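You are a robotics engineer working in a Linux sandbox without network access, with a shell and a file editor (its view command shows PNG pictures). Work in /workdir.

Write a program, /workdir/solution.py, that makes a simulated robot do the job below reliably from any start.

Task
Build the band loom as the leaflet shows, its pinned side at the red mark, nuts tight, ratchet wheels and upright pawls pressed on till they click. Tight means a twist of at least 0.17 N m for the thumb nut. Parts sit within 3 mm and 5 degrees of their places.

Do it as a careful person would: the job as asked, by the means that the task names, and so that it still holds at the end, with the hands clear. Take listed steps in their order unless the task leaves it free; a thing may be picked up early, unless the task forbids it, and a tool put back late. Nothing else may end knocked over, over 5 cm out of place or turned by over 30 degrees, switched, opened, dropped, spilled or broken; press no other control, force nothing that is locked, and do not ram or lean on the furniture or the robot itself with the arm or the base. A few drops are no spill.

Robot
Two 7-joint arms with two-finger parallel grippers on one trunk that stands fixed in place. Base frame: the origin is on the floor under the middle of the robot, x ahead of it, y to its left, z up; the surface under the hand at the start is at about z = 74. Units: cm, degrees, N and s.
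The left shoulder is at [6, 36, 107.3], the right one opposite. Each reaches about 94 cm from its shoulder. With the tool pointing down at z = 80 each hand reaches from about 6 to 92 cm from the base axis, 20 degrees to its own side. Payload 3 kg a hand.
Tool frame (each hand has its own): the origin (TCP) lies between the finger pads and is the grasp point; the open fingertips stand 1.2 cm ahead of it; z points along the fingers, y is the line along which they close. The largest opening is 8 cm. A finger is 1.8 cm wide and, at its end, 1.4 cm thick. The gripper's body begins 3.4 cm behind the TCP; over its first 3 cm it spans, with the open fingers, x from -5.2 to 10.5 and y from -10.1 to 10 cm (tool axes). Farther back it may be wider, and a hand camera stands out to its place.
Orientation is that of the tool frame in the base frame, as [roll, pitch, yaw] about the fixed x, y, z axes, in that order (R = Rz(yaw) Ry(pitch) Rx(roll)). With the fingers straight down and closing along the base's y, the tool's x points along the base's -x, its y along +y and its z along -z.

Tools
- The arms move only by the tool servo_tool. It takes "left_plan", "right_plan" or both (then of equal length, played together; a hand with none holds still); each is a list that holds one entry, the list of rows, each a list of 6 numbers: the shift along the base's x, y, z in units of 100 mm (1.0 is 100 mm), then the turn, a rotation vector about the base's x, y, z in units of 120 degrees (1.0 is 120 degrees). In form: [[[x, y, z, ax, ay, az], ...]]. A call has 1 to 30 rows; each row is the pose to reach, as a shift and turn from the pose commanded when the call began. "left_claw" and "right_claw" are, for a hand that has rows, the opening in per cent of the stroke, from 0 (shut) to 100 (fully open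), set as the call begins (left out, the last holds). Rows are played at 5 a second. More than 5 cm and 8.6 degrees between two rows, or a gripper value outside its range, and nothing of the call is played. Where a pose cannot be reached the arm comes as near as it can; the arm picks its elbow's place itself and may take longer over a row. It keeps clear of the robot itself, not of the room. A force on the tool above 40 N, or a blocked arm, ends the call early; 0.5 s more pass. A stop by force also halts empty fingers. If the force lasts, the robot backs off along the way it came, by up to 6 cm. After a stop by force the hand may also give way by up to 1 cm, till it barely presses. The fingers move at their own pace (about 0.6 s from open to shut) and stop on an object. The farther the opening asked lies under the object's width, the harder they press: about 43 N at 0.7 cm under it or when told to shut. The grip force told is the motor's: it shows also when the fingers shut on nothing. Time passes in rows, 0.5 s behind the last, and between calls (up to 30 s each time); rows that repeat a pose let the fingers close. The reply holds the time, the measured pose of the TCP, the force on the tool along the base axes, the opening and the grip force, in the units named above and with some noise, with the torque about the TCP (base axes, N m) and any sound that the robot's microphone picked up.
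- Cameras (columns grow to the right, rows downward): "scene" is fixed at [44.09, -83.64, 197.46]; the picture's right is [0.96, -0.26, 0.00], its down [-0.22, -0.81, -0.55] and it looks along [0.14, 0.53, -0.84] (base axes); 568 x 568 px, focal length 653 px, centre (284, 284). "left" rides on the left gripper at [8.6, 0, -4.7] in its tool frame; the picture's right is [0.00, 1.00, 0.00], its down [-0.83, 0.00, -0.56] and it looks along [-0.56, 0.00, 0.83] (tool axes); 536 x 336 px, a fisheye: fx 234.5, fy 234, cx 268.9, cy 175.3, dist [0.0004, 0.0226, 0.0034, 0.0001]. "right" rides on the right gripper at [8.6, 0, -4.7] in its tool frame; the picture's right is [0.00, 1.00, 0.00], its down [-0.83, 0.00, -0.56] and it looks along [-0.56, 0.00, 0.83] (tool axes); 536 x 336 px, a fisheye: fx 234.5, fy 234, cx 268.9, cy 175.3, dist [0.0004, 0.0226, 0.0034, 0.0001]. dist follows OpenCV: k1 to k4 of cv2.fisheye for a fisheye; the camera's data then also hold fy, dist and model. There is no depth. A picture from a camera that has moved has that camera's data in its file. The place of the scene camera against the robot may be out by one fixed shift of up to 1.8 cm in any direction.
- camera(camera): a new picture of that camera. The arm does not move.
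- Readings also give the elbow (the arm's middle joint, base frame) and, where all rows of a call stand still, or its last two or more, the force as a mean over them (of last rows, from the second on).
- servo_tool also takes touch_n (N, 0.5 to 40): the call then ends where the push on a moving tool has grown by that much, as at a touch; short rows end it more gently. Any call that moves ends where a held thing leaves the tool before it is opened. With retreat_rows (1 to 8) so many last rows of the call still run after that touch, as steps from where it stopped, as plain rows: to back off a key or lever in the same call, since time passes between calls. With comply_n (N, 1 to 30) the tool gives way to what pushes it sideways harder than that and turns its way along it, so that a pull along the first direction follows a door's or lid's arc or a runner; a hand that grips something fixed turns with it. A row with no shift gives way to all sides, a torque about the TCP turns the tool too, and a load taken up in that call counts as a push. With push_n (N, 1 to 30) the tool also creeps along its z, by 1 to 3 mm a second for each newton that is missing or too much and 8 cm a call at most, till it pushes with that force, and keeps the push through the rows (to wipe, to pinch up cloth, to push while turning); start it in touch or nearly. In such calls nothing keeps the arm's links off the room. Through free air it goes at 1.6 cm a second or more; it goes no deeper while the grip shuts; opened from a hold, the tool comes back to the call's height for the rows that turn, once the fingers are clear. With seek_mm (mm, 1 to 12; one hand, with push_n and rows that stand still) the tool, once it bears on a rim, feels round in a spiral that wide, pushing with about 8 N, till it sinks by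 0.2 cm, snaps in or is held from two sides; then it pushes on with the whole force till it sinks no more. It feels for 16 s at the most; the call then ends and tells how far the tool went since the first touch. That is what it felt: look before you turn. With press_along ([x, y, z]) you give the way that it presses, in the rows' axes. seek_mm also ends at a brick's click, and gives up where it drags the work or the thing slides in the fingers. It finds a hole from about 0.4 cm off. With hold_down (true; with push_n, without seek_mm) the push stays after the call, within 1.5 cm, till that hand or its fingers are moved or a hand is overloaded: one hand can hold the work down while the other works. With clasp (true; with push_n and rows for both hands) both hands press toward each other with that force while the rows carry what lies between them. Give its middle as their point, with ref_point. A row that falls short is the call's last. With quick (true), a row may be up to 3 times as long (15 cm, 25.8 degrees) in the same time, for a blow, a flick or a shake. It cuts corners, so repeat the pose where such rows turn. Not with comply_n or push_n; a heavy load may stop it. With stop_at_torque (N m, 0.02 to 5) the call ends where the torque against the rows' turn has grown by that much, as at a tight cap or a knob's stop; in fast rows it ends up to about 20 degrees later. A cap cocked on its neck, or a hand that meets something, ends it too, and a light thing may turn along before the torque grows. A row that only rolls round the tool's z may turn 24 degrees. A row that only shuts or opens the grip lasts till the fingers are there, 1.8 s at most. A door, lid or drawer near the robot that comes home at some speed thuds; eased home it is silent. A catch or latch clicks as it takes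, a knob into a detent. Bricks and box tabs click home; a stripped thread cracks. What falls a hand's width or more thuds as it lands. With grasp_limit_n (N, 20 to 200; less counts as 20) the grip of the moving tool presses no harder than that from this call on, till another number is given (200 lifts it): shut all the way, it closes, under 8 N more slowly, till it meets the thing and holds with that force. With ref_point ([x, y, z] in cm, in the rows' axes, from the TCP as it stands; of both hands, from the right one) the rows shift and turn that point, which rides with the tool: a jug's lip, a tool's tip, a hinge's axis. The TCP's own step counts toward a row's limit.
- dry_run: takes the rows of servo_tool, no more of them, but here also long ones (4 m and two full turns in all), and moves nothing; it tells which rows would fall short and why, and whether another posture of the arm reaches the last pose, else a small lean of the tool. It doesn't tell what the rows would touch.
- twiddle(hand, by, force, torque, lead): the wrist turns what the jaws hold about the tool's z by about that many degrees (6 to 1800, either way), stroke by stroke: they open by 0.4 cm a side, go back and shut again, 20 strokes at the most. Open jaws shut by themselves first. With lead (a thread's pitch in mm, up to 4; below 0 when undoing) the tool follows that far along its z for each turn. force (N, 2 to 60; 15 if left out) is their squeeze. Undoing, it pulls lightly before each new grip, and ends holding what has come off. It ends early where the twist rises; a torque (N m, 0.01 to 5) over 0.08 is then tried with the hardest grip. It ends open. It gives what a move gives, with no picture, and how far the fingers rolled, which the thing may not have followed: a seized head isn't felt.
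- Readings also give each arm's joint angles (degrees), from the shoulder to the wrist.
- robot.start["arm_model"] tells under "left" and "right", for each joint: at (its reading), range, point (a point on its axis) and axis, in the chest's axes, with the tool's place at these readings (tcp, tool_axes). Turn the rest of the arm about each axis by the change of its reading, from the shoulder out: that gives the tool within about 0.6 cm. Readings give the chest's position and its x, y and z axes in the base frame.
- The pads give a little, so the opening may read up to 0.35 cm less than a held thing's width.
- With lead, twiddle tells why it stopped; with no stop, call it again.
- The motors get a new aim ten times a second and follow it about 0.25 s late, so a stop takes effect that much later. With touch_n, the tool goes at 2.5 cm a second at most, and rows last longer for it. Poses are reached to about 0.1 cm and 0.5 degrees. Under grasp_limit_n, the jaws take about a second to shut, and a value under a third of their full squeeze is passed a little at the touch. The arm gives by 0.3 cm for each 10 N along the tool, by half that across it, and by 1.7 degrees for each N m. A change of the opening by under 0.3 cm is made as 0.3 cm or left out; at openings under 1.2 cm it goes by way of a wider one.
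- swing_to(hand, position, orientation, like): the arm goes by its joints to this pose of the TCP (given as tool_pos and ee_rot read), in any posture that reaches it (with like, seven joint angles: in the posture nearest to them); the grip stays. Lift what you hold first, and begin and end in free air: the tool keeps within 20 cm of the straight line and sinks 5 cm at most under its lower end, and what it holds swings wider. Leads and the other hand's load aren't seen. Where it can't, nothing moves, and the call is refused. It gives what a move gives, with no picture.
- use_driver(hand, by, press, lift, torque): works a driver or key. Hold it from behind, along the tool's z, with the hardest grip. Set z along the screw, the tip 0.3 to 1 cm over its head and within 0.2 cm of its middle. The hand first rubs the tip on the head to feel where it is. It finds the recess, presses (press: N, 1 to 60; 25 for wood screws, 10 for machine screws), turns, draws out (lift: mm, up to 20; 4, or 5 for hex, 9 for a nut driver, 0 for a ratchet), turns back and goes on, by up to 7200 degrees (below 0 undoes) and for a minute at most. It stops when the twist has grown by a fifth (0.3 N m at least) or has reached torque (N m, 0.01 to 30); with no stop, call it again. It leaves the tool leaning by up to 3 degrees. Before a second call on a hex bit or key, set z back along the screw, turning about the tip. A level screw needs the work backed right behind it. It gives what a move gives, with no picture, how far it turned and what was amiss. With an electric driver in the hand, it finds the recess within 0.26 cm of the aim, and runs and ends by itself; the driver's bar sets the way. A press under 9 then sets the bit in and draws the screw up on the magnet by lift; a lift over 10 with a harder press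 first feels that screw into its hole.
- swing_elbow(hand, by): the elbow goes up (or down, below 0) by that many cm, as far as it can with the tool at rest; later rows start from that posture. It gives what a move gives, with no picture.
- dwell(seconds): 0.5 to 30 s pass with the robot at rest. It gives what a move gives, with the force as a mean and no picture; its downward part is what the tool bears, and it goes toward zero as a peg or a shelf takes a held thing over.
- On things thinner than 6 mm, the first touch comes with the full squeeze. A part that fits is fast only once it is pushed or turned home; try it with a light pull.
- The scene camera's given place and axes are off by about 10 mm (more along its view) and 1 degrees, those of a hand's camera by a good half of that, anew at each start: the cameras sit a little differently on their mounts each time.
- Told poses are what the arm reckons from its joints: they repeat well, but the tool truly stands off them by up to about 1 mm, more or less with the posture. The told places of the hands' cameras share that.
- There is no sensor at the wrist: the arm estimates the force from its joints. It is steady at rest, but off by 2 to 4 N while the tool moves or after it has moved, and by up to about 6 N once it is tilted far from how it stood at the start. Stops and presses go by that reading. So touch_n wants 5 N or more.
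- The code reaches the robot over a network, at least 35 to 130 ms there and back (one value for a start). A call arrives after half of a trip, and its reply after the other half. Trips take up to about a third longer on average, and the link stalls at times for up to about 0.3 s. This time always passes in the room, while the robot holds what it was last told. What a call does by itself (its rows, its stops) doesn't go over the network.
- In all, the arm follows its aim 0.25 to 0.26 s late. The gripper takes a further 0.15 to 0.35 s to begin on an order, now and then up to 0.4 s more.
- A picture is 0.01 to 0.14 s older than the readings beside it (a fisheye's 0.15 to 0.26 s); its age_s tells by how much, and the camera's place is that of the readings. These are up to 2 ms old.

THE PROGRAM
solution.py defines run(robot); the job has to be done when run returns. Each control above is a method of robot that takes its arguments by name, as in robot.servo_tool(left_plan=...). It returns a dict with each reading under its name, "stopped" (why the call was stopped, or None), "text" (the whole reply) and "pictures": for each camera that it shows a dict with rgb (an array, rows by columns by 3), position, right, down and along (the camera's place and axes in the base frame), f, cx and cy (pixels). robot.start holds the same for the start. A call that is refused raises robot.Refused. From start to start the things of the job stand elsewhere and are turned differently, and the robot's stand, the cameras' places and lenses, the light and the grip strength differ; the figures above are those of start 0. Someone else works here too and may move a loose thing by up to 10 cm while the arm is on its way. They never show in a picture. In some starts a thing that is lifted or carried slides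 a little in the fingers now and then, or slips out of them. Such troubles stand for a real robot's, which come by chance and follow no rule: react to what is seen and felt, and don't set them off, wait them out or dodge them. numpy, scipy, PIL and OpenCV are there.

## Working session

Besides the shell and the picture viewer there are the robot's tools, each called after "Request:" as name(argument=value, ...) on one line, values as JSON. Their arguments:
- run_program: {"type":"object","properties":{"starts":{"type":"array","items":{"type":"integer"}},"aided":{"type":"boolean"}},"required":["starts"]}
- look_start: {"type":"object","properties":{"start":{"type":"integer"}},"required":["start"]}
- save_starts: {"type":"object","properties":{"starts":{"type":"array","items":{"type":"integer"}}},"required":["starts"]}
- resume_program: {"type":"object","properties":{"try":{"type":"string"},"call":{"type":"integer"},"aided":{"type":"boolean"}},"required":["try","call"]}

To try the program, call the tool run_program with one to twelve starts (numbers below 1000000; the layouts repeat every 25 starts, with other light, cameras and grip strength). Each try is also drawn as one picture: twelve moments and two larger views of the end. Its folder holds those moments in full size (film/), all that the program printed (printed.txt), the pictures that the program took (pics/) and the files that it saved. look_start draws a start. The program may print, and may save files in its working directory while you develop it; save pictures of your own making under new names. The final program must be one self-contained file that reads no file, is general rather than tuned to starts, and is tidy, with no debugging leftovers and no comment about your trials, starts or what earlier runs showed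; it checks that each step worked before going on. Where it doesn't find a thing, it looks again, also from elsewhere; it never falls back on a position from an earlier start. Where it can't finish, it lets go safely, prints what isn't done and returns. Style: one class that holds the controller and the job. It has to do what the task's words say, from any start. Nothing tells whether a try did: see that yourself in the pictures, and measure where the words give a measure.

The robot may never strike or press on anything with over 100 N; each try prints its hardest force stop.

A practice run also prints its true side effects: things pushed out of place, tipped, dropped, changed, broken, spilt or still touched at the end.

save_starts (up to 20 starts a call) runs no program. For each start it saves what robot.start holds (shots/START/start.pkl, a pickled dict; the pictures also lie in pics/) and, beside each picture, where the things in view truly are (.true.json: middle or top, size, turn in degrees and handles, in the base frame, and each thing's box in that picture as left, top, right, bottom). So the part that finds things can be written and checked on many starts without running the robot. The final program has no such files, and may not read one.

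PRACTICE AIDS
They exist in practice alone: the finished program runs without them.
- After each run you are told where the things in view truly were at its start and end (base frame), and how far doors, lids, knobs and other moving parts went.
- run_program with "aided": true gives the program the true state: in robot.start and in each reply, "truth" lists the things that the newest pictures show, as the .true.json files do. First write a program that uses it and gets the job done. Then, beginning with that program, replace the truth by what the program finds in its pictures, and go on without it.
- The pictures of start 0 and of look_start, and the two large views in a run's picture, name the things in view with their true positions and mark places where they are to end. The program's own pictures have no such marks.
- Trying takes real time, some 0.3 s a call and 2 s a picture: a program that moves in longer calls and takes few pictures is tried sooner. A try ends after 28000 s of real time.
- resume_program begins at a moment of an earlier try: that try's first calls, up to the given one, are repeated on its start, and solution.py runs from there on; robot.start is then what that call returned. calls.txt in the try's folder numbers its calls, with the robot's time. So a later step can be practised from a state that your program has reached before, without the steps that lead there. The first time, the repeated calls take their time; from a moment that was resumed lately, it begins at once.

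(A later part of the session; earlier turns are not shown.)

```bash
cd /workdir && cat src/g_plan.py
```

```text
# ---------------------------------------------------------------- planning grips and paths

# The kinds that are pressed on till they click, and how their seats face.
CLICKING, FACING = ("wheel", "pawl"), turn(x=90)
# A nut slides on till this far over the rail, and is first run down to this height; the pitch of its thread.
THREAD, SNUG_NUT, PITCH = 0.62, 0.1, 0.1
# The leaflet's steps: what is done, to which kind of part, and that part's seat in the loom's frame.
STEPS = ([("set in", "pinned", lying(0, -ROW, 0, SLAB)), ("set in", "plain", lying(0, ROW, 180, SLAB))]
         + [("set in", "board", shift(u, 0, SLAB)) for u in (BOARD_U, -BOARD_U)] + [("set in", "heddle", shift(0, 0, SLAB))]
         + [("set in", "roller", shift(u, 0, ROLLER_W)) for u in (-ROLLER_U, ROLLER_U)]
         + [("set in", "warp", shift(-BEAM_U, 0, BEAM_W)), ("set in", "cloth", shift(BEAM_U, 0, BEAM_W))]
         + [("set in", "rail", shift(0, v, PANEL_TOP)) for v in (ROW, -ROW)]
         + [(action, "nut", shift(u, v, RAIL_TOP + THREAD)) for u, v in STUDS for action in ("set in", "run down")]
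         + [("tighten", "nut", shift(u, v, RAIL_TOP)) for u, v in STUDS + STUDS[::2]]
         + [("press on", "wheel", shift(u, -5.55, BEAM_W) @ FACING) for u in (-BEAM_U, BEAM_U)]
         + [("press on", "pawl", shift(u, -5.5, PIN_W) @ FACING @ turn(z=90)) for u in (-PIN_U, PIN_U)])
# For each kind: its width in the fingers, how far it goes into its seat, and its height when on the table.
WIDTH = {"pinned": 1.5, "plain": 1.5, "board": 0.8, "heddle": 0.6, "roller": 1.4, "warp": 3.8, "cloth": 3.0,
         "rail": 1.5, "nut": 2.4, "wheel": 2.4, "pawl": 1.8}
ENTRY = {"pinned": 1.4, "plain": 1.4, "board": 8.5, "heddle": 8.5, "roller": 0.95, "warp": 1.3, "cloth": 1.3,
         "rail": 2.5, "nut": 0.7, "wheel": 1.4, "pawl": 1.1}
REST = {"pinned": 1.4, "plain": 1.4, "board": 0.0, "heddle": 0.0, "roller": 0.7, "warp": 1.9, "cloth": 1.5,
        "rail": 0.0, "nut": 0.0, "wheel": 0.0, "pawl": 0.0}
# The blocks by which a fallen part can be pinched: middle, half sizes and the axes along which the fingers may close.
PANEL_BLOCKS = [((0, 0, 4.25), (13.5, 0.75, 4.25), (1,))] + [((u, 0, -0.7), (2, 0.75, 0.7), (0,)) for u in (-8, 8)]
BLOCKS = {"pinned": PANEL_BLOCKS, "plain": PANEL_BLOCKS, "board": [((0, 0, 2.5), (0.4, 4.45, 2.5), (0, 2))],
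          "heddle": [((0, 0, 4.15), (0.3, 4.45, 4.15), (0,)), ((0, 0, 11.2), (0.3, 3.85, 2.9), (0, 1))],
          "roller": [((0, 0, 0), (0.7, 3.9, 0.7), (0,))], "warp": [((0, 0, 0), (1.9, 3, 1.9), (0,))],
          "cloth": [((0, 0, 0), (1.5, 3, 1.5), (0,))], "rail": [((0, 0, 0.6), (13.5, 0.75, 0.6), (1, 2))],
          "nut": [((0, 0, 0.6), (1.2, 1.2, 0.6), (1, 2))], "pawl": [((0, 0, 0.6), (0.9, 0.9, 0.6), (1, 2))],
          "wheel": [((0, 0, 1.55), (1.18, 1.18, 0.75), (1,)), ((0, 0, 0.4), (1.2, 2.35, 0.4), (1,))]}
# How much wider than a part the fingers open as a rule, and in a tight spot; their widest opening.
GAPE, TIGHT_GAPE, OPEN = 1.1, 0.7, 8.0
# How far before a part the hand stops to look, and how far from the other hand it turns.
HOVER, STANDOFF = 4.5, 14.0
FOREARM_SHAPE = make_shape([block(5.0, (-6, 13), 5.0, "arm", 1), block((-30, 0), (-6, 13), 4.5, "arm")], plain=(0, 1))


def fingertip_depth(lean):
    return 1.2 * np.cos(np.radians(lean)) + 0.9 * abs(np.sin(np.radians(lean)))


def usual_grips(kind):
    """The ways to hold a kind that stands upright, each as a cost and the tool's pose in the kind's frame."""
    def over(point, yaws, leans, cost=0.0, floor=None):
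        for yaw, lean in product(yaws, leans):
            height = point[2] if floor is None else floor + fingertip_depth(lean)
            yield cost + abs(lean) / 10, pointing_down((point[0], point[1], height), yaw, lean)

    if kind in ("pinned", "plain"):
        options = [over((u, 0, 7.3), (0, 180), (0, 7, 14, -7, -14, -25, -35), abs(u) / 2) for u in (0, 2, -2, 6.8, -6.8)]
    elif kind == "board":
        options = [over((0, 0, 4.9), (90, -90), (0, 8, -8)), over((0, -4.2, 4.6), (-90,), (-35, -45)),
                   over((0, -4.2, 4.6), (90,), (33, 40))]
    elif kind == "heddle":
        options = [over((0, 0, 14.3), (90, -90), (0, 8, 16, 24, -12, -24, -36))]
    elif kind in ROLLING:
        options = [over((0, v, max(0.3, 1.45 - REST[kind])), (90, -90), (0, 10, -10, -20, -30), abs(v) / 2) for v in (0, 1.2, -1.2)]
    elif kind == "rail":
        options = [over((u, 0, 0), (0, 180), (0, 8, -10, -20), abs(u) / 8, 0.3) for u in (0, 3, -3, 6.5, -6.5)]
    elif kind == "nut":
        options = [over((0, 0, 0), (0,), (0, 10, 20, -15, -30), 0, 0.25)]
    elif kind == "wheel":
        options = [over((0, 0, 0), (0,), (0, 10, 18, -15, -25), 0, 0.95)]
        options += [over(0.9 * turn(z=yaw)[:3, 0], (yaw,), (-26, -30, -33, -36, -40), 1, 1.2) for yaw in (0, 11.25)]
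    else:
        options = [over((-0.5, 0, 0), (180, 0), (0, 10, 18, -15, -30), 0, 0.3)]
    return [option for group in options for option in group]


def pinches(kind):
    """Ways to hold a kind that lies anyhow, from every side of its blocks: cost, the tool's pose and the width."""
    for middle, half, axes in BLOCKS[kind]:
        for closing, facing, side in product(axes, range(3), (1, -1)):
            if facing == closing:
                continue
            face, span = shift(*middle), half[3 - closing - facing]
            face[:3, 1:3] = np.eye(3)[:, [closing, facing]] * (1, side)
            face[:3, 0] = np.cross(face[:3, 1], face[:3, 2])
            floor = max(0.2 - half[facing], half[facing] - 2.8)
            offsets = np.linspace(0.7 - span, span - 0.7, 3 + 2 * int(span / 4)) if span > 1.3 else (0.0,)
            for offset, yaw, lean in product(offsets, (0, 180), (0, 14, -14, 27, -27, 42, -42)):
                back = (fingertip_depth(lean) - 0.5) / np.cos(np.radians(lean))
                hold = face @ pointing_down((offset, 0, floor + 0.5), yaw, lean) @ shift(z=-back)
                yield 4 + abs(lean) / 10 + np.linalg.norm(hold[:3, 3] - SHAPES[kind].centre) / 3, hold, 2 * half[closing]


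@lru_cache
def grips(kind):
    """All ways to hold a kind."""
    return ([Record(cost=cost, hold=hold, width=WIDTH[kind], gape=GAPE, usual=True) for cost, hold in usual_grips(kind)]
            + [Record(cost=cost, hold=hold, width=width, gape=TIGHT_GAPE, usual=False) for cost, hold, width in pinches(kind)])


@lru_cache
def likenesses(kind):
    """The turns after which a kind is as it was, each with a cost, the cheapest first."""
    rolls = (0, 12, -12, 22, -22, 32, -32, 42, -42) if kind in ROLLING else (0,)
    return [(abs(roll) / 20, turn(z=yaw) @ turn(y=roll)) for roll in rolls for yaw in np.arange(0, 360, PERIOD.get(kind, 360))]


def cloud(things):
    return np.vstack([carry(thing.pose, thing.shape.skin) for thing in things])


def room(shape, pose, points):
    """The distance from a shape to the nearest of some points, up to 3."""
    local = pose[:3, :3].T @ points.T - (pose[:3, 3] @ pose[:3, :3])[:, None]
    near = ((local > shape.low[:, None] - 3) & (local < shape.high[:, None] + 3)).all(0)
    return depth_in(shape, local[:, near].T).min(initial=3.0)


def forearm_room(hand, tool, points):
    arm = arm_of(hand, tool)
    frame, side = shift(*(SHOULDER[hand] + arm.way * arm.length)), unit(np.cross(arm.forearm, tool[:3, 2]))
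    frame[:3, :3] = np.array([arm.forearm, side, np.cross(arm.forearm, side)]).T
    return room(FOREARM_SHAPE, frame, points)


def hand_room(hand, tool, width, points):
    """The distance from a gripper and its forearm to the table and to some points. While the gripper points
    ahead, the arm is high up or before the table's edge."""
    shape = hand_shape(round(width, 1))
    if points_ahead(tool):
        return room(shape, tool, points)
    return min(forearm_room(hand, tool, points), room(shape, tool, points), carry(tool, shape.skin)[:, 2].min() - TABLE)


def hold_cost(hand, part, pose, hold, points, grip, taken=False):
    """The cost of a hold on a part that is at a pose, or inf. The open hand has to come and go along its
    fingers, the shut one along the part's way in: from the front into a level seat, else from above."""
    tool, seated = pose @ hold, pose is not part.pose and pose[2, 3] > TABLE + 5
    level = seated and abs(pose[2, 2]) < 0.5
    if level and (tool[2, 0] < 0.9 or tool[2, 2] > 0.14):
        return np.inf
    if not level and (tool[2, 2] > -0.55 or not reaches(hand, tool, 0.5 * (pose[2, 3] > TABLE + 0.1))):
        return np.inf
    if seated and part.kind == "nut" and tool[2, 2] > -0.999 and not taken:
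        return np.inf
    both, clear = points if taken else np.vstack([points, carry(pose, part.shape.skin)]), 3.0
    empty = [-tool[:3, 2] * min(back, HOVER) + UP * max(back - HOVER, 0) for back in (0, 1, 2.5, 4.5, 6.5, 9)]
    laden = [(pose[:3, 2] if level else UP) * back for back in (1, 2.5, 4, 7)]
    for steps, opening, obstacles in ((empty, min(grip.width + grip.gape, OPEN), both), (laden, grip.width, points)):
        for step in steps:
            clear = min(clear, hand_room(hand, moved(tool, step), opening, obstacles) + 0.15 * step.any())
            if clear < 0.12:
                return np.inf
    if level:
        return 10 * abs(tool[2, 1])
    arm = arm_of(hand, tool)
    missed = sum(side == hand and (np.abs(gap(miss, tool)) < (3,) * 3 + (20,) * 3).all() for side, miss in part.misses)
    return (max(0.0, arm.length - STRETCH + 3) ** 2 / 4 + max(0.0, 1 - clear) + abs(arm.spin - np.mean(SPIN_RANGE[hand])) / 400
            + (3 - forearm_room(hand, tool, points)) ** 2 / 4 + 3 * missed ** 2)


def choices_for(kind, hands=HANDS, usual=True):
    """Pairs of a hand and the number of a grip: the usual grips, or all."""
    return [(hand, number) for hand in hands for number, grip in enumerate(grips(kind)) if grip.usual or not usual]


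def holds(part, pose, points, choices):
    """For each choice of hand and grip that works on a part at a pose: its cost and the tool's pose in the part's frame."""
    found = {}
    for hand, number in choices:
        grip, best = grips(part.kind)[number], np.inf
        for cost, likeness in likenesses(part.kind):
            if cost < best:
                cost += hold_cost(hand, part, pose, likeness @ grip.hold, points, grip)
                if cost < best:
                    best = cost
                    found[hand, number] = Record(hand=hand, cost=cost + grip.cost / 2, hold=likeness @ grip.hold, width=grip.width)
    return found


def cheapest(taking, leaving, goal):
    """The best carry that is among both sets of holds, or None."""
    shared = [Record(take=taking[key], leave=leaving[key], goal=goal, cost=taking[key].cost + leaving[key].cost, first=None)
              for key in leaving if key in taking]
    return min(shared, key=lambda plan: plan.cost, default=None)


def by_rest(part, points, taking, wanted, rests):
    """The best carry to one of the first rests where the part can be taken anew in one of the wanted ways, or None."""
    upright = [key for key, take in taking.items() if take.hold[2, 2] < -0.55]
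    upright, relays = sorted(upright, key=lambda key: (not grips(part.kind)[key[1]].usual, taking[key].cost))[:60], []
    for rest in rests if upright else ():
        onward = [hold.cost for hold in holds(part, rest, points, wanted).values()]
        plan = onward and cheapest(taking, holds(part, rest, points, upright), rest)
        if plan:
            plan.cost += min(onward) + 10
            relays.append(plan)
        if len(relays) == 4:
            break
    return min(relays, key=lambda plan: plan.cost, default=None)


def meeting(part, pair, points):
    """The pose in the air in which two hands, each leaning in from its own side, can both hold a part; or None."""
    left, right = (pair[hand] for hand in HANDS)
    down = unit(left[:3, 2] + right[:3, 2])
    across = left[:3, 3] - right[:3, 3] - 20 * (left[:3, 2] - right[:3, 2])
    across = unit(across - (across @ down) * down)
    frame = shift(*(left[:3, 3] + right[:3, 3]) / 2)
    frame[:3, :3] = np.array([np.cross(down, across), across, -down]).T
    for height, yaw in product(range(96, 114, 4), (0, 20, -20)):
        pose = lying(60, 0, yaw, height) @ inverse(frame)
        if room(part.shape, pose, points) > 2.9 and all(
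                reaches(hand, pose @ hold, 2, 25) and hand_room(hand, pose @ hold, OPEN, points) > 2.9 for hand, hold in pair.items()):
            return pose
    return None


def by_passing(part, points, taking, leaving, goal):
    """The best carry in which one hand takes the part and the other takes it over in the air, or None."""
    def apart(first, second):
        clear = 1.0
        for mover, still in ((first, second), (second, first)):
            obstacles = carry(still.hold, hand_shape(round(still.width, 1)).skin)
            for back in (0.0, 2.0, 5.0):
                clear = min(clear, room(hand_shape(round(min(mover.width + GAPE, OPEN), 1)), mover.hold @ shift(z=-back), obstacles))
                if clear < 0.25:
                    return clear
        return clear

    pairs = []
    for first, leave, (cost, likeness) in product(taking.values(), leaving.values(), likenesses(part.kind)):
        if first.hand != leave.hand:
            take = Record(hand=leave.hand, hold=likeness @ leave.hold, width=leave.width)
            between = first.hold[:3, 3] - take.hold[:3, 3] - 8 * (first.hold[:3, 2] - take.hold[:3, 2])
            if between @ between > 8 ** 2:
                pairs.append((first.cost + leave.cost + cost + 40 / np.sqrt(between @ between), first, take, leave))
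    best = None
    for cost, first, take, leave in sorted(pairs, key=lambda pair: pair[0]):
        if best and cost > best.cost:
            break
        clear = apart(first, take)
        if clear >= 0.25 and (best is None or cost + 4 * (1 - clear) < best.cost):
            air = meeting(part, {first.hand: first.hold, take.hand: take.hold}, points)
            if air is not None:
                best = Record(take=take, leave=leave, goal=goal, cost=cost + 4 * (1 - clear),
                              first=Record(take=first, leave=first, goal=air))
    return best


def plan_carry(part, goals, things, rests=(), hands=HANDS):
    """The next carry that brings a part toward the first of some goals that can be had, or None. If no single grip
    serves at both ends, the part is taken anew from a rest on the table, or passed from hand to hand. Rails and boards
    always go to a rest after that, since their place in the fingers is hard to see; the heddle does not stand alone."""
    points, leaving = cloud([thing for thing in things if thing is not part]), {}
    taking = holds(part, part.pose, points, choices_for(part.kind))
    for place in goals:
        found = holds(part, place, points, choices_for(part.kind, hands))
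        plan = cheapest(taking, found, place)
        if plan:
            return plan
        if found and not leaving:
            goal, leaving = place, found
    if not leaving:
        return None
    rests, serving = list(rests) * (part.kind != "heddle"), sorted(leaving, key=lambda choice: leaving[choice].cost)[:6]
    plan = by_rest(part, points, taking, serving, rests)
    if plan:
        return plan
    taking = holds(part, part.pose, points, choices_for(part.kind, usual=False))
    plan = by_rest(part, points, taking, serving, rests)
    if not plan and part.kind not in ("rail", "board"):
        plan = by_passing(part, points, taking, leaving, goal)
    for rest in islice((rest for rest in rests if holds(part, rest, points, serving)), 0, 12, 3):
        plan = plan or by_passing(part, points, taking, holds(part, rest, points, choices_for(part.kind, usual=False)), rest)
    plan = plan or cheapest(taking, holds(part, goal, points, [choice for choice in taking if choice[0] in hands]), goal)
    if plan:
        plan.cost += 20
    return plan


def plan_rest(hand, part, hold, width, things, places):
    """Where to leave a held part: standing at one of some places where it can be taken anew, or else as it hangs."""
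    points, grip = cloud([thing for thing in things if thing is not part]), Record(width=width, gape=TIGHT_GAPE)
    for place, (_, likeness) in product(places, likenesses(part.kind)):
        if (hold_cost(hand, part, place @ likeness, hold, points, grip, True) < 2.5
                and any(anew.cost < 2.5 for anew in holds(part, place, points, choices_for(part.kind)).values())):
            return place @ likeness
    for place, yaw in product(places, range(0, 360, 45)):
        pose = turn(z=yaw) @ part.pose
        pose = moved(pose, np.append((place[:3, 3] - carry(pose, part.shape.centre))[:2], TABLE - carry(pose, part.shape.skin)[:, 2].min()))
        if hold_cost(hand, part, pose, hold, points, grip, True) < 2.5 and room(part.shape, pose, points) > 2:
            return pose
    raise RuntimeError("there is no place to leave the %s" % part.kind)


def plan_drag(part, things, table):
    """A hand, the pose in which its shut fingers bear on a part's top, and the way to draw the part clear; or None."""
    points, own = cloud([thing for thing in things if thing is not part]), carry(part.pose, inner_points(part.shape)[0])
    others, top = cKDTree(points), own[own[:, 2] > own[:, 2].max() - 0.2]

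    def freedom(way):
        on_table = min(cv2.pointPolygonTest(table.outline, tuple(point[:2] + way[:2]), True) for point in own[::7]) > 1
        blocked = min(others.query(own + share * way)[0].min() for share in (0.25, 0.5, 0.75)) < 0.9 * min(0.6, others.query(own)[0].min())
        return (on_table and not blocked) * np.minimum(others.query(own + way)[0], 9).mean()

    ways = sorted((5 * turn(z=angle)[:3, 0] for angle in range(0, 360, 30)), key=freedom, reverse=True)
    spots = top[np.argsort(np.linalg.norm(top - top.mean(0), axis=1))[::max(1, len(top) // 5)]]
    for way, spot, lean, hand, yaw in product(ways[:3], spots, (0, -20, 20, -35), HANDS, range(0, 360, 30)):
        tool = pointing_down(spot + UP * (0.2 + fingertip_depth(lean)), yaw, lean)
        if freedom(way) and all(reaches(hand, pose, 1) and hand_room(hand, pose, 0.0, points) > 0.3
                                for pose in (moved(tool, step) for step in (0 * way, way / 2, way, 3 * UP))):
            return hand, tool, way
    return None


def plan_backing(rail, goal, things):
    """For each hand that can hold the rail right behind a goal, its hold."""
    points, found = cloud([thing for thing in things if thing is not rail]), {}
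    u = np.copysign(6.5, (inverse(rail.pose) @ goal)[0, 3])
    for hand in HANDS:
        tries = [pointing_down((u, 0, 1.55), yaw, lean) for yaw in (0, 180) for lean in (0, 8, -8)]
        costs = [hold_cost(hand, rail, rail.pose, hold, points, grips("rail")[0]) + 50 * (1 + hold[2, 2]) for hold in tries]
        if min(costs) < np.inf:
            found[hand] = Record(hand=hand, hold=tries[np.argmin(costs)], width=WIDTH["rail"])
    return found


def over_nut(hand, nut, roll):
    """The tool's pose for turning a nut, with the fingertips clear of the rail."""
    return pointing_down((*nut.pose[:2, 3], TABLE + RAIL_TOP + 1.65), bearing(hand, nut.pose[:2, 3]) + roll)


def free_places(part, things, table, near, clear=2.2):
    """Poses in which a part can rest on the table, well clear of the things, the nearest to a point first."""
    others = cKDTree(np.vstack([cloud([thing for thing in things if thing is not part])[:, :2], table.clutter]))
    spots = level_grid((45, 86, -75, 75), TABLE + REST[part.kind], 3.0).reshape(-1, 3)
    for x, y, z in sorted(spots, key=lambda spot: np.linalg.norm(spot[:2] - near)):
        for yaw in np.arange(0, PERIOD.get(part.kind, 360), 45 if part.kind == "board" else 90):
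            pose = lying(x, y, yaw, z)
            corners = carry(pose, [(a[0], b[1], 0) for a in (part.shape.low, part.shape.high) for b in (part.shape.low, part.shape.high)])
            if (min(cv2.pointPolygonTest(table.outline, tuple(corner[:2]), True) for corner in corners) > 2.0
                    and others.query(carry(pose, part.shape.skin)[:, :2], distance_upper_bound=6)[0].min() > clear):
                yield pose


def clear_above(hand, tool, width, things):
    """A pose drawn within reach and raised till the hand is clear of the things."""
    points, tool = cloud(things), within_reach(hand, tool)
    while tool[2, 3] < 105 and hand_room(hand, tool, width, points) < 1.5:
        tool = within_reach(hand, moved(tool, UP))
    return tool


def route(hand, start, goal, width, things, load=None):
    """Poses that lead a hand and its load from start to goal, over the things at the lowest safe level.
    The last stretch down is slow."""
    points = cloud([thing for thing in things if thing is not load])
    held = load and inverse(start) @ load.pose

    def safe(tool):
        return hand_room(hand, tool, width, points) > 1.3 and (
            load is None or min(room(load.shape, tool @ held, points), carry(tool @ held, load.shape.skin)[:, 2].min() - TABLE + 0.5) > 1.5)

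    for level in np.arange(min(start[2, 3], goal[2, 3], 110), 112, 2.0):
        first, last = (within_reach(hand, moved(pose, UP * max(0.0, level - pose[2, 3]))) for pose in (start, goal))
        if all(safe(within_reach(hand, tool)) for tool in [first] + stretch_of(hand, first, last, 1.5, 6.0)):
            break
    pace, near = 3.5 if load else 4.5, within_reach(hand, moved(goal, UP * np.clip(last[2, 3] - goal[2, 3], 0, 4)))
    path = stretch_of(hand, start, first, pace) + [first] if first[2, 3] > start[2, 3] + 0.1 else []
    path += [within_reach(hand, tool) for tool in stretch_of(hand, first, last, pace)] + [last]
    descent = stretch_of(hand, last, near, 2.5) + stretch_of(hand, near, goal, 1.0)
    if min(hand_room(hand, tool, width, points) for tool in descent) < -0.2:
        raise RuntimeError("the %s hand has no room where it is to go" % hand)
    return path + descent


def footprint_room(base, pose, points):
    return room(base.shape, pose, points * (1, 1, 0) + (0, 0, TABLE + 1))


def slide_of(start, end):
    """Poses in which the base slides over the table from start to end."""
    step = gap(start, end)
    count = int(max(1, np.ceil(np.linalg.norm(step[:3]) + abs(step[5]) / 4)))
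    return [moved(start, step * share) for share in np.arange(count + 1) / count]


def plan_site(base, things, table):
    """The path of the base to the table's edge, between the racks. It turns its red mark to the front on the
    way, at a place where its feet stay on the table."""
    racks, y = cloud([thing for thing in things if thing.kind in RACKED]), base.pose[1, 3]
    edge = max(min(x for x in np.arange(40, 70, 0.25) if cv2.pointPolygonTest(table.outline, (x, y + side), False) >= 0)
               for side in (-16, 16))
    askew = np.radians(min(abs(wrap(heading(base.pose) + 90)), 68))
    pivot = edge + 7.3 * np.cos(askew) + 16 * np.sin(askew)
    paths = []
    for aside in sorted(np.arange(-6.0, 6.5), key=lambda aside: abs(y + aside)):
        marks = [base.pose, lying(pivot, y + aside, heading(base.pose)), lying(pivot, y + aside, -90), lying(edge + 7.3, y + aside, -90)]
        paths.append([base.pose] + [pose for start, end in zip(marks, marks[1:]) for pose in slide_of(start, end)[1:]])
    return max(paths, key=lambda path: min(2.0, *(footprint_room(base, pose, racks) for pose in path[::-2])))


def plan_slide(path, things):
    """The longest first part of a path along which two hands can lead the base by its studs, and their holds."""
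    points, found = cloud(things), {hand: [] for hand in HANDS}
    marks = sorted({*range(0, len(path), 3), len(path) - 1})
    for hand, (u, v), lean, yaw in product(HANDS, STUDS, (0, 15, 30), range(0, 360, 30)):
        hold, tools = pointing_down((u, v, STUD_TOP - 2.0), yaw, lean), []
        for tool in (path[mark] @ hold for mark in marks):
            if not reaches(hand, tool, 1.0) or hand_room(hand, tool, 2.5, points) < 1 or tools and abs(arm_of(hand, tool).spin - arm_of(hand, tools[-1]).spin) > 90:
                break
            tools.append(tool)
        if tools:
            cost = lean + max(arm.length + abs(arm.spin) / 20 for arm in (arm_of(hand, tool) for tool in tools))
            found[hand].append(Record(cost=cost, u=u, hold=hold, y=np.array([tool[1, 3] for tool in tools])))
    options = [(0, 0.0, None)]
    for left, right in product(found["left"], found["right"]):
        count = min(len(left.y), len(right.y))
        count = int(np.cumprod(left.y[:count] > right.y[:count] - 3).sum())
        if left.u != right.u and count > 1:
            options.append((marks[count - 1] + 1, -left.cost - right.cost, {"left": left.hold, "right": right.hold}))
    length, _, pair = max(options, key=lambda option: option[:2])
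    return path[:length], pair
```

```bash
cd /workdir && cat src/d_fit.py; cat dev_tail.py | head -120; cat lg.sh; cat off.py
```

```text
# ---------------------------------------------------------------- fitting shapes to pictures

REACH_PX, STEP_PX = 14.0, 0.5
MOUNT_SPREAD = (0.5, 0.5, 0.9, 0.5, 0.5, 0.5)
OFFSETS = np.arange(-REACH_PX, REACH_PX + STEP_PX / 2, STEP_PX)


def outline(shape, camera):
    """The edge samples of a shape that face a camera at this place in the shape's frame."""
    found = [shape.edges]
    for k in shape.round:
        along = np.eye(3)[shape.axis[k]]
        flat = (camera - shape.middle[k]) * (1 - along)
        radius, distance = shape.half[k] @ (1 - along) / 2, np.linalg.norm(flat)
        if distance > 1.2 * radius:
            for side in (-1, 1):
                out = flat * radius / distance ** 2 + side * np.cross(along, flat / distance) * np.sqrt(1 - (radius / distance) ** 2)
                middle, half = shape.middle[k] + radius * out, shape.half[k] * along
                edge = line(middle - half, middle + half, flat, -flat, shape.pitch)
                edge[:, 2:] += 1e-3 * out
                found.append(edge[depth_in(shape, edge[:, 0] + 0.004 * out).min(1) > 0])
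    edges = np.concatenate(found)
    return edges[(((camera - edges[:, :1]) * edges[:, 2:]).sum(2) > 0).any(1)]


def hidden(points, camera, things, own=None, grow=0.12):
    """Which points the things hide from a camera. A thing has a shape and a pose."""
    shut = np.zeros(len(points), bool)
    for thing in things:
        shape, back = thing.shape, inverse(thing.pose)
        start = carry(back, camera)
        way = carry(back, points) - start
        bounds = Record(middle=(shape.low + shape.high)[None] / 2, half=(shape.high - shape.low)[None] / 2, axis=np.array([-1]))
        near = np.flatnonzero(~shut & (ray_hits(bounds, start, way, grow)[:, 0] < 1))
        if len(near):
            hit = ray_hits(shape, start, way[near], -0.003 if thing is own else grow).min(1)
            shut[near] = (1 - hit) * np.linalg.norm(way[near], axis=1) > (0.05 if thing is own else 4 * grow)
    return shut


def trace(view, things, thing, frame):
    """The visible edge samples of a thing in a view, how sharply the picture changes across each, and how
    they move with a step of the frame or of the camera."""
    shape, pose = thing.shape, thing.pose
    camera = eye(view)
    edges = outline(shape, carry(inverse(pose), camera[:3, 3]))
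    to_camera = inverse(camera) @ pose
    pixels = to_pixels(view, carry(to_camera, edges[:, 0]))
    keep = in_picture(view, pixels)
    keep[keep] = ~hidden(carry(pose, edges[keep, 0]), camera[:3, 3], view.shades + things, thing)
    edges, pixels = edges[keep], pixels[keep]
    if len(edges) < 4:
        return None
    local = carry(to_camera, edges[:, 0])
    slopes = np.stack([to_pixels(view, local + 1e-3 * axis) - pixels for axis in np.eye(3)], 2) / 1e-3
    along = np.einsum("nij,nj->ni", slopes, edges[:, 1] @ to_camera[:3, :3].T)
    span = np.linalg.norm(along, axis=1) * shape.pitch
    along = unit(along)
    normal = along[:, ::-1] * (1, -1)
    outward = np.einsum("nij,nj->ni", slopes, edges[:, 2:].sum(1) @ to_camera[:3, :3].T)
    normal *= np.where((outward * normal).sum(1) < 0, -1, 1)[:, None]
    weight = np.clip(span / 3, 0.05, 1)
    first, second = cKDTree(pixels).query_pairs(5, output_type="ndarray").T
    apart = np.abs(((pixels[first] - pixels[second]) * normal[first]).sum(1))
    crowded = (apart > 0.5) & (apart < 2.6) & (np.abs((normal[first] * normal[second]).sum(1)) > 0.96)
    weight[np.concatenate([first[crowded], second[crowded]])] *= 0.15
    spots = pixels[:, None] + OFFSETS[:, None] * normal[:, None]
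    colour = sum(sample(view.image, spots + side * along[:, None]) for side in (-1, 0, 1)) / 3
    change = np.zeros(colour.shape[:2])
    change[:, 1:-1] = np.linalg.norm(colour[:, 2:] - colour[:, :-2], axis=2)
    pull = np.einsum("ni,nij->nj", normal, slopes)
    to_frame = inverse(frame) @ camera
    own = pull @ to_frame[:3, :3].T
    return Record(pixels=pixels, weight=weight, change=change, view=view,
                  by_thing=np.hstack([own, np.radians(np.cross(carry(to_frame, local), own))]),
                  by_camera=-np.hstack([pull, np.radians(np.cross(local, pull))]))


def nearest_edge(change, expected, window):
    """For each sample the offset of the best edge near the expected one, and how clear that edge is."""
    peak = np.zeros_like(change)
    peak[:, 1:-1] = change[:, 1:-1] * (change[:, 1:-1] >= change[:, :-2]) * (change[:, 1:-1] > change[:, 2:])
    merit = np.sqrt(peak) * np.maximum(0, 1 - ((OFFSETS - expected[:, None]) / window) ** 2)
    rows, best = np.arange(len(change)), np.clip(merit.argmax(1), 2, len(OFFSETS) - 3)
    before, top, after = (change[rows, best + k] for k in (-2, 0, 2))
    fine = np.clip((before - after) / np.minimum(before - 2 * top + after, -1e-6), -1, 1)
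    return OFFSETS[best] + fine * STEP_PX, np.clip((top - 2.5) / 8, 0, 1) * (merit.max(1) > 0)


def search(change, weight, slope, spread, tries=1500):
    """The step of the unknowns, within about twice their spread, that lays the samples on the most edges."""
    chosen = np.random.default_rng(0).choice(len(weight), min(len(weight), 300), replace=False, p=weight / weight.sum())
    change, slope = np.sqrt(change[chosen]).astype(np.float32), slope[chosen] * spread
    chance = np.random.default_rng(1)
    best, rows = np.zeros((1, len(spread))), np.arange(len(chosen))
    reach = np.sqrt((slope ** 2).sum(1).mean())
    for scale in (1.0, 0.4, 0.15):
        blur = np.clip(0.3 * reach * scale, 0.3, 2.0) / STEP_PX
        smooth = cv2.GaussianBlur(change, (2 * int(2 * blur) + 3, 1), blur)
        smooth -= smooth.mean(1, keepdims=True)
        smooth[:, [0, -1]] = 0
        pool = np.vstack([best, best[chance.integers(len(best), size=tries)] + scale * chance.normal(size=(tries, len(spread)))])
        index = np.clip(np.rint((pool @ slope.T + REACH_PX) / STEP_PX).astype(int), 0, len(OFFSETS) - 1)
        merit = smooth[rows, index].mean(1) - 0.004 * (pool ** 2).sum(1)
        best = pool[np.argsort(-merit)[:8]]
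    return best[0] * spread


def settle(change, weight, slope, spread, offset, start, windows):
    """Robust least squares for a step of the unknowns. The prior lies at -offset with the given spread."""
    step = start
    for window in windows:
        found, clear = nearest_edge(change, slope @ step, window)
        for _ in range(3):
            miss = found - slope @ step
            trust = weight * clear / (1 + (miss / (0.25 * window)) ** 2) ** 2 / 0.8 ** 2
            normal = slope.T @ (slope * trust[:, None]) + np.diag(spread ** -2.0)
            step = np.linalg.solve(normal, slope.T @ (trust * found) - offset / spread ** 2)
    return step, (np.abs(found - slope @ step) < 1.0) * clear, np.sqrt(np.diag(np.linalg.inv(normal)))


def fit(views, things, groups, spread, rough=None, mounts=()):
    """Moves each group of things, as one body, till its edges lie on those in the views. Spread tells how far
    off each group may be, rough how far to search for it first. Camera mounts that are given are corrected
    too; once no search is needed, the fingertips in the pictures help with that.
    Gives for each group the share of its edges that were found, their number and the doubt that is left."""
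    spreads = np.concatenate([spread] * len(groups) + [MOUNT_SPREAD] * len(mounts))
    total = np.zeros(len(spreads))
    for stage, windows in enumerate([(6, 4), (4, 2.5), (2.5, 1.5)][0 if mounts or rough is not None else 1:]):
        traces = [(k, trace(view, things, thing, group[0].pose)) for k, group in enumerate(groups) for thing in group for view in views]
        if mounts and rough is None:
            traces += [(-1, trace(view, [], view.shades[0], view.tool)) for view in views]
        traces = [(k, t) for k, t in traces if t is not None]
        if not traces:
            return [Record(share=0.0, support=0.0, doubt=np.array(spread)) for _ in groups]
        change, weight = np.vstack([t.change for _, t in traces]), np.concatenate([t.weight for _, t in traces])
        owner = np.concatenate([np.full(len(t.weight), k) for k, t in traces])
        slope = np.vstack([np.hstack([t.by_thing * (j == k) for j in range(len(groups))]
                                     + [t.by_camera * (t.view.mount is mount) for mount in mounts]) for k, t in traces])
        start = np.zeros(len(spreads))
        if stage == 0 and rough is not None:
            wide = np.concatenate([rough] * len(groups) + [MOUNT_SPREAD] * len(mounts))
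            start = search(change, weight, slope, wide)
            total -= start
        step, met, doubt = settle(change, weight, slope, spreads, total, start, windows)
        total += step
        for group, own in zip(groups, step.reshape(-1, 6)):
            put_at(group, group[0].pose @ nudge(own))
        for mount, own in zip(mounts, step.reshape(-1, 6)[len(groups):]):
            mount.pose = mount.pose @ nudge(own)
    return [Record(share=met @ (weight * (owner == k)) / max(weight @ (owner == k), 1e-6), support=met @ (weight * (owner == k)),
                   doubt=doubt[6 * k:6 * k + 6]) for k in range(len(groups))]


def best_fit(views, things, group, starts, spread, rough):
    """Fits a group from each of some poses, and keeps the fit that finds the most edges."""
    tries = []
    for start in starts:
        put_at(group, start)
        tries.append((fit(views, things, [group], spread, rough)[0], group[0].pose))
    found, pose = max(tries, key=lambda pair: pair[0].share)
    put_at(group, pose)
    return found


# ======== development harness
import pickle, time, os, traceback
DEV = Record(calls=0, t0=time.process_time(), n=0, saved=-1, quiet=False)
CONFIG = __CONFIG__
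say = print
LOG = open('log.txt', 'w', buffering=1)


def print(*a):
    say(*a, file=LOG)
    if str(a[0]).startswith(('Mishap', 'Not done', 'The loom')):
        say('#%d' % DEV.calls, a[0][:110])
        if a[0].startswith('Mishap') and CONFIG.get('strict') and 'slipped' not in a[0]:
            raise SystemExit


class Counting:
    def __init__(self, robot):
        self._r, self.start, self.Refused = robot, robot.start, robot.Refused

    def __getattr__(self, name):
        def call(**k):
            DEV.calls += 1
            r = getattr(self._r, name)(**k)
            opts = {a: b for a, b in k.items() if not a.endswith('_plan')}
            if name not in ('camera', 'dwell') and (CONFIG.get('verbose') and opts or r.get('stopped') or name != 'servo_tool'):
                hs = [h for h in HANDS if h + '_plan' in k or k.get('hand') == h]
                print('   #%d %s %s stop=%s %s' % (DEV.calls, name, opts, (r.get('stopped') or '-')[:CONFIG.get('text') and 400 or 70], ' '.join(
                    '%s p%s F%s w%.2f' % (h[0], r.get(h + '_tool_pos'), r.get(h + '_force'), r.get(h + '_width', 0)) for h in hs)))
            if name not in ('camera', 'dwell'):
                extra = [l for l in r.get('text', '').split('\n') if l.strip() and not l.strip().startswith(('left', 'right', 't:', 'chest'))]
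                if extra and (CONFIG.get('text') or name != 'servo_tool' or 'push_n' in k or any(w in ' '.join(extra).lower() for w in ('sound', 'click', 'snap', 'heard', 'thud', 'short', 'crack'))):
                    print('   #%d TEXT %s' % (DEV.calls, ' | '.join(extra)[:500]))
            return r
        return call


def rnd(a, n=2):
    return np.round(np.asarray(a, float), n).tolist()


def draw(view, things, which, name):
    im = cv2.resize(np.ascontiguousarray(view.rgb[:, :, ::-1]), None, fx=2, fy=2, interpolation=cv2.INTER_CUBIC)
    for w in which:
        t = trace(view, things, w, w.pose)
        if t is not None:
            f, c = nearest_edge(t.change, np.zeros(len(t.weight)), 2.0)
            for p, ff, cc in zip(t.pixels, f, c):
                cv2.circle(im, tuple(np.rint(((p + .5) * 2 - .5) * 16).astype(int)), 10, (0, 255, 0) if abs(ff) < .8 and cc > .3 else (255, 0, 255), -1, cv2.LINE_AA, 4)
    cv2.imwrite(name, im)


_fit, _colour_share, _best_fit, _fit_fallen = fit, colour_share, best_fit, fit_fallen


def name_of(g):
    return getattr(g[0], 'kind', None) or '(%s)' % g[1].kind


def slim(views):
    return [Record(**{k: x for k, x in v.__dict__.items() if k not in ('image', 'shades', 'tints')},
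                   shades=[Record(pose=s.pose, shape=s.shape) for s in v.shades]) for v in views]


def fit(views, things, groups, spread, rough=None, mounts=()):
    before = [g[0].pose.copy() for g in groups]
    if len(views) < 5 and CONFIG.get('save') and DEV.saved != DEV.calls:
        DEV.saved = DEV.calls
        pickle.dump((slim(views), things, groups, spread, rough), open('fit_%03d_%d.pkl' % (DEV.calls, DEV.n), 'wb'))
    out = _fit(views, things, groups, spread, rough, mounts)
    if len(views) < 5 and not DEV.quiet:
        for g, b, o in zip(groups, before, out):
            print('   #%d fit%d %s share %.2f n%.0f step %s' % (DEV.calls, DEV.n, name_of(g), o.share, o.support, rnd(gap(np.eye(4), inverse(b) @ g[0].pose))))
        if CONFIG.get('save'):
            for i, v in enumerate(views):
                draw(v, things, [t for g in groups for t in g if t.shape is not NO_SHAPE], 'fit_%03d_%d_%d.jpg' % (DEV.calls, DEV.n, i))
        DEV.n += 1
    return out


def best_fit(views, things, group, starts, spread, rough):
    DEV.quiet, before = True, group[0].pose.copy()
    o = _best_fit(views, things, group, starts, spread, rough)
    DEV.quiet, g = False, group
    print('   #%d best%d of %d %s share %.2f n%.0f step %s' % (DEV.calls, DEV.n, len(starts), name_of(g), o.share, o.support, rnd(gap(np.eye(4), inverse(before) @ g[0].pose))))
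    if CONFIG.get('save') and len(views) < 5:
        for i, v in enumerate(views):
            draw(v, things, [t for t in g if t.shape is not NO_SHAPE], 'fit_%03d_%d_%d.jpg' % (DEV.calls, DEV.n, i))
    DEV.n += 1
    return o


def pose_text(pose):
    return '%s rpy %s' % (rnd(pose[:3, 3]), rnd(Rotation.from_matrix(pose[:3, :3]).as_euler('xyz', degrees=True), 1))


def fit_fallen(views, things, part):
    pickle.dump((slim(views), things, part), open('fallen_%03d.pkl' % DEV.calls, 'wb'))
    DEV.quiet, before = True, part.pose.copy()
    share = _fit_fallen(views, things, part)
    DEV.quiet = False
    print('   #%d fallen %s share %.2f from %s to %s' % (DEV.calls, part.kind, share, pose_text(before), pose_text(part.pose)))
    for i, v in enumerate(views[-3:]):
        draw(v, things, [part], 'fallen_%03d_%d.jpg' % (DEV.calls, i))
    return share


def colour_share(views, things, thing):
    out = _colour_share(views, things, thing)
    if not DEV.quiet:
        print('   #%d colour %s %.2f n%d' % (DEV.calls, thing.kind, *out))
    return out


class Dev(LoomBuilder):
    def save(self, tag):
        state = {k: v for k, v in self.__dict__.items() if k != 'robot'}
        state['readings'] = {k: v for k, v in self.readings.items() if k != 'pictures'}
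#!/bin/bash
# lg.sh RUN FROM TO [width] : log lines between two call numbers
python3 - "$@" <<'P'
import sys,re
run,a,b=sys.argv[1],int(sys.argv[2]),int(sys.argv[3]); W=int(sys.argv[4]) if len(sys.argv)>4 else 170; full=len(sys.argv)>5; c=0
for l in open('/workdir/runs/%s/log.txt'%run):
    m=re.match(r'\s+#(\d+)|== \w+: call (\d+)',l)
    if m: c=int(m.group(1) or m.group(2))
    if a<=c<=b and (full or not re.search(r' (fit|best)\d+ | colour |swing_elbow|TEXT hardest|TEXT stops',l)):
        l=re.sub(r", 'press_along': \[.*?\]|'orientation.*?\}|stopped in |\| hardest press.*?stops so far: \d+",'',l); print(l.rstrip()[:W])
P
"""Offline: a view from a saved picture, with the state of a checkpoint."""
import dev,pickle,json,sys
G=dev.lib('abcdefgh'); globals().update(G)
from PIL import Image
def state(path):
    st,c=pickle.load(open('runs/'+path,'rb')); b=LoomBuilder.__new__(LoomBuilder); b.__dict__.update(st)
    for t in b.things: t.shape=SHAPES[t.kind]; t.misses=getattr(t,'misses',[])
    return b
def view_from(b,path,width=None):
    hand='left' if 'left' in path else 'right'
    p=json.load(open('runs/'+path+'.json')); rgb=np.array(Image.open('runs/'+path+'.png').convert('RGB'))
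    tool=b.camera_pose(p)@inverse(b.told[hand])
    return Record(rgb=rgb,image=rgb.astype(np.float32),dist=np.array(p['dist']),focus=np.array([p['f'],p['fy']]),centre=np.array([p['cx'],p['cy']]),tool=tool,mount=b.mount[hand],
                  shades=[Record(shape=finger_shade(round(width or b.width(hand),1)),pose=tool)])
def draw(view,things,which,name=None,box=None,k=4):
    im=cv2.resize(np.ascontiguousarray(view.rgb[:,:,::-1]),None,fx=k,fy=k,interpolation=cv2.INTER_CUBIC)
    for w in which:
        t=trace(view,things,w,w.pose)
        if t is not None:
            f,c=nearest_edge(t.change,np.zeros(len(t.weight)),2.0)
            for p,ff,cc in zip(t.pixels,f,c):
                cv2.circle(im,tuple(np.rint(((p+.5)*k-.5)*16).astype(int)),16,(0,255,0) if abs(ff)<.8 and cc>.3 else (255,0,255),-1,cv2.LINE_AA,4)
    if box: im=im[box[1]*k:box[3]*k,box[0]*k:box[2]*k]
    if name: cv2.imwrite(name,im)
    return im
def rnd(a,n=2): return np.round(np.asarray(a,float),n).tolist()
```

```bash
cd /workdir && for s in 101 105 120; do echo == $s; grep -n -i "force stop\|above 40\|force on the tool\|force of" runs/038_start$s/log.txt | cut -c1-220 | head -8; done; grep -h "stop=" runs/038_start1*/log.txt | sed -E 's/.*stop=//' | cut -c1-45 | sed -E 's/[0-9.]+/N/g' | sort | uniq -c | sort -rn | head -20
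```

```text
== 101
91:   #167 servo_tool {'touch_n': 6} stop=stopped in row 7 (left hand): the force on the tool changed by as much l p[78.07, 7.11, 78.56] F[-2.3, 0.2, 1.1] w0.71
133:   #223 servo_tool {'touch_n': 7} stop=stopped in row 4 (right hand): the force on the tool changed by as muc r p[59.68, 4.66, 85.67] F[-0.7, 0.2, -1.9] w1.25
175:   #276 servo_tool {'touch_n': 7} stop=stopped in row 6 (right hand): the force on the tool changed by as muc r p[59.68, 4.54, 84.64] F[-0.3, 0.7, 0.8] w1.26
250:   #365 servo_tool {'touch_n': 6} stop=stopped in row 7 (left hand): the force on the tool changed by as much l p[74.34, 53.99, 75.72] F[-0.3, -0.7, 1.2] w1.41
296:   #428 servo_tool {'touch_n': 9} stop=stopped in row 8 (right hand): the force on the tool passed its limit  r p[54.43, -22.46, 75.28] F[-2.4, 0.1, 0.2] w5.01
310:   #459 servo_tool {'touch_n': 7} stop=stopped in row 6 (right hand): the force on the tool changed by as muc r p[64.62, 14.22, 88.51] F[-0.7, -0.5, 1.5] w2.38
340:   #528 servo_tool {'touch_n': 7} stop=stopped in row 6 (right hand): the force on the tool changed by as muc r p[64.52, -15.64, 88.39] F[-1.2, 0.1, 0.5] w2.37
363:   #591 servo_tool {'touch_n': 7} stop=stopped in row 5 (right hand): the force on the tool changed by as muc r p[54.99, 14.14, 88.46] F[-0.9, 0.4, 0.7] w2.37
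== 105
25:   #73 servo_tool {'touch_n': 6} stop=stopped in row 7 (right hand): the force on the tool changed by as muc r p[56.93, -51.15, 75.35] F[1.9, 0.0, 2.7] w2.35
41:   #105 servo_tool {'touch_n': 7} stop=stopped in row 8 (left hand): the force on the tool changed by as much l p[55.17, -7.55, 83.33] F[-1.0, -2.0, -1.1] w1.50
71:   #141 servo_tool {'touch_n': 6} stop=stopped in row 7 (left hand): the force on the tool changed by as much l p[78.05, -1.7, 78.57] F[-0.4, -0.8, 1.5] w0.71
87:   #168 servo_tool {'touch_n': 7} stop=stopped in row 7 (right hand): the force on the tool changed by as muc r p[59.88, -19.7, 80.93] F[-0.3, 0.3, 2.8] w0.71
102:   #186 servo_tool {'touch_n': 6} stop=stopped in row 7 (left hand): the force on the tool changed by as much l p[78.09, -1.81, 78.62] F[-0.4, -0.7, 2.4] w0.71
213:   #329 servo_tool {'touch_n': 7} stop=stopped in row 10 (left hand): the force on the tool changed by as muc l p[64.58, -10.53, 87.19] F[-0.2, -1.2, 0.0] w1.43
224:   #340 servo_tool {'touch_n': 7} stop=stopped in row 11 (left hand): the force on the tool changed by as muc l p[64.59, -10.52, 87.11] F[0.5, -0.6, -1.3] w1.43
243:   #363 servo_tool {} stop=stopped in row 4 (left hand): the force on the tool passed its limit a l p[53.77, -10.35, 88.24] F[-0.6, -0.2, 1.0] w1.43
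== 120
18:   #58 servo_tool {'touch_n': 6} stop=stopped in row 7 (left hand): the force on the tool changed by as much l p[75.06, 63.02, 75.41] F[0.2, 2.5, 0.1] w1.44
51:   #116 servo_tool {} stop=stopped in row 25 (left hand): the force on the tool passed its limit  l p[65.05, 10.18, 91.92] F[-0.4, 0.6, -1.8] w1.48
52:Mishap: the left hand was stopped on its way: stopped in row 25 (left hand): the force on the tool passed its limit at 59 N (the readings are from after the stop); the commanded pose is now the measured one.
58:   #121 servo_tool {'touch_n': 6} stop=stopped in row 7 (left hand): the force on the tool changed by as much l p[71.97, 9.37, 83.74] F[0.1, -0.8, 1.1] w1.48
108:   #172 servo_tool {'touch_n': 6} stop=stopped in row 7 (left hand): the force on the tool changed by as much l p[77.99, 10.3, 78.59] F[-0.2, -1.0, 2.5] w0.74
343:   #470 servo_tool {'touch_n': 7} stop=stopped in row 10 (left hand): the force on the tool changed by as muc l p[55.07, 6.57, 87.23] F[-0.4, 2.1, 2.1] w1.44
907:   #1104 servo_tool {'touch_n': 7} stop=stopped in row 5 (left hand): the force on the tool changed by as much l p[64.43, 18.72, 87.73] F[0.2, 4.4, 3.3] w2.41
928:   #1168 servo_tool {'touch_n': 7} stop=stopped in row 6 (right hand): the force on the tool changed by as muc r p[64.54, -11.43, 88.41] F[-0.5, 0.5, 0.9] w2.41
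     90 stopped in row N (right hand): the force on t
     72 the twist at the wrist rose to the torque ask
     59 stopped in row N (right hand): it sank and be
     48 - l p[N, -N, N] F[N, N, N] w
     46 stopped in row N (left hand): the force on th
     43 - l p[N, -N, N] F[-N, N, N] 
     37 stopped in row N (left hand): the torque grew
     36 stopped in row N (right hand): the torque gre
     36 - r p[N, -N, N] F[-N, -N, N]
     31 - r p[N, -N, N] F[-N, -N, -N
     29 - l p[N, N, N] F[N, N, -N] 
     28 - r p[N, -N, N] F[N, N, N] w
     27 - r p[N, -N, N] F[N, -N, -N
     27 - r p[N, -N, N] F[-N, N, -N]
     27 - l p[N, N, N] F[N, -N, -N]
     25 - l p[N, N, N] F[N, N, N] wN
     22 stopped in row N (left hand): it sank and bea
     22 - r p[N, -N, N] F[-N, N, N] 
     22 - l p[N, N, N] F[N, N, -N] w
     21 - r p[N, -N, N] F[N, N, N] 
```

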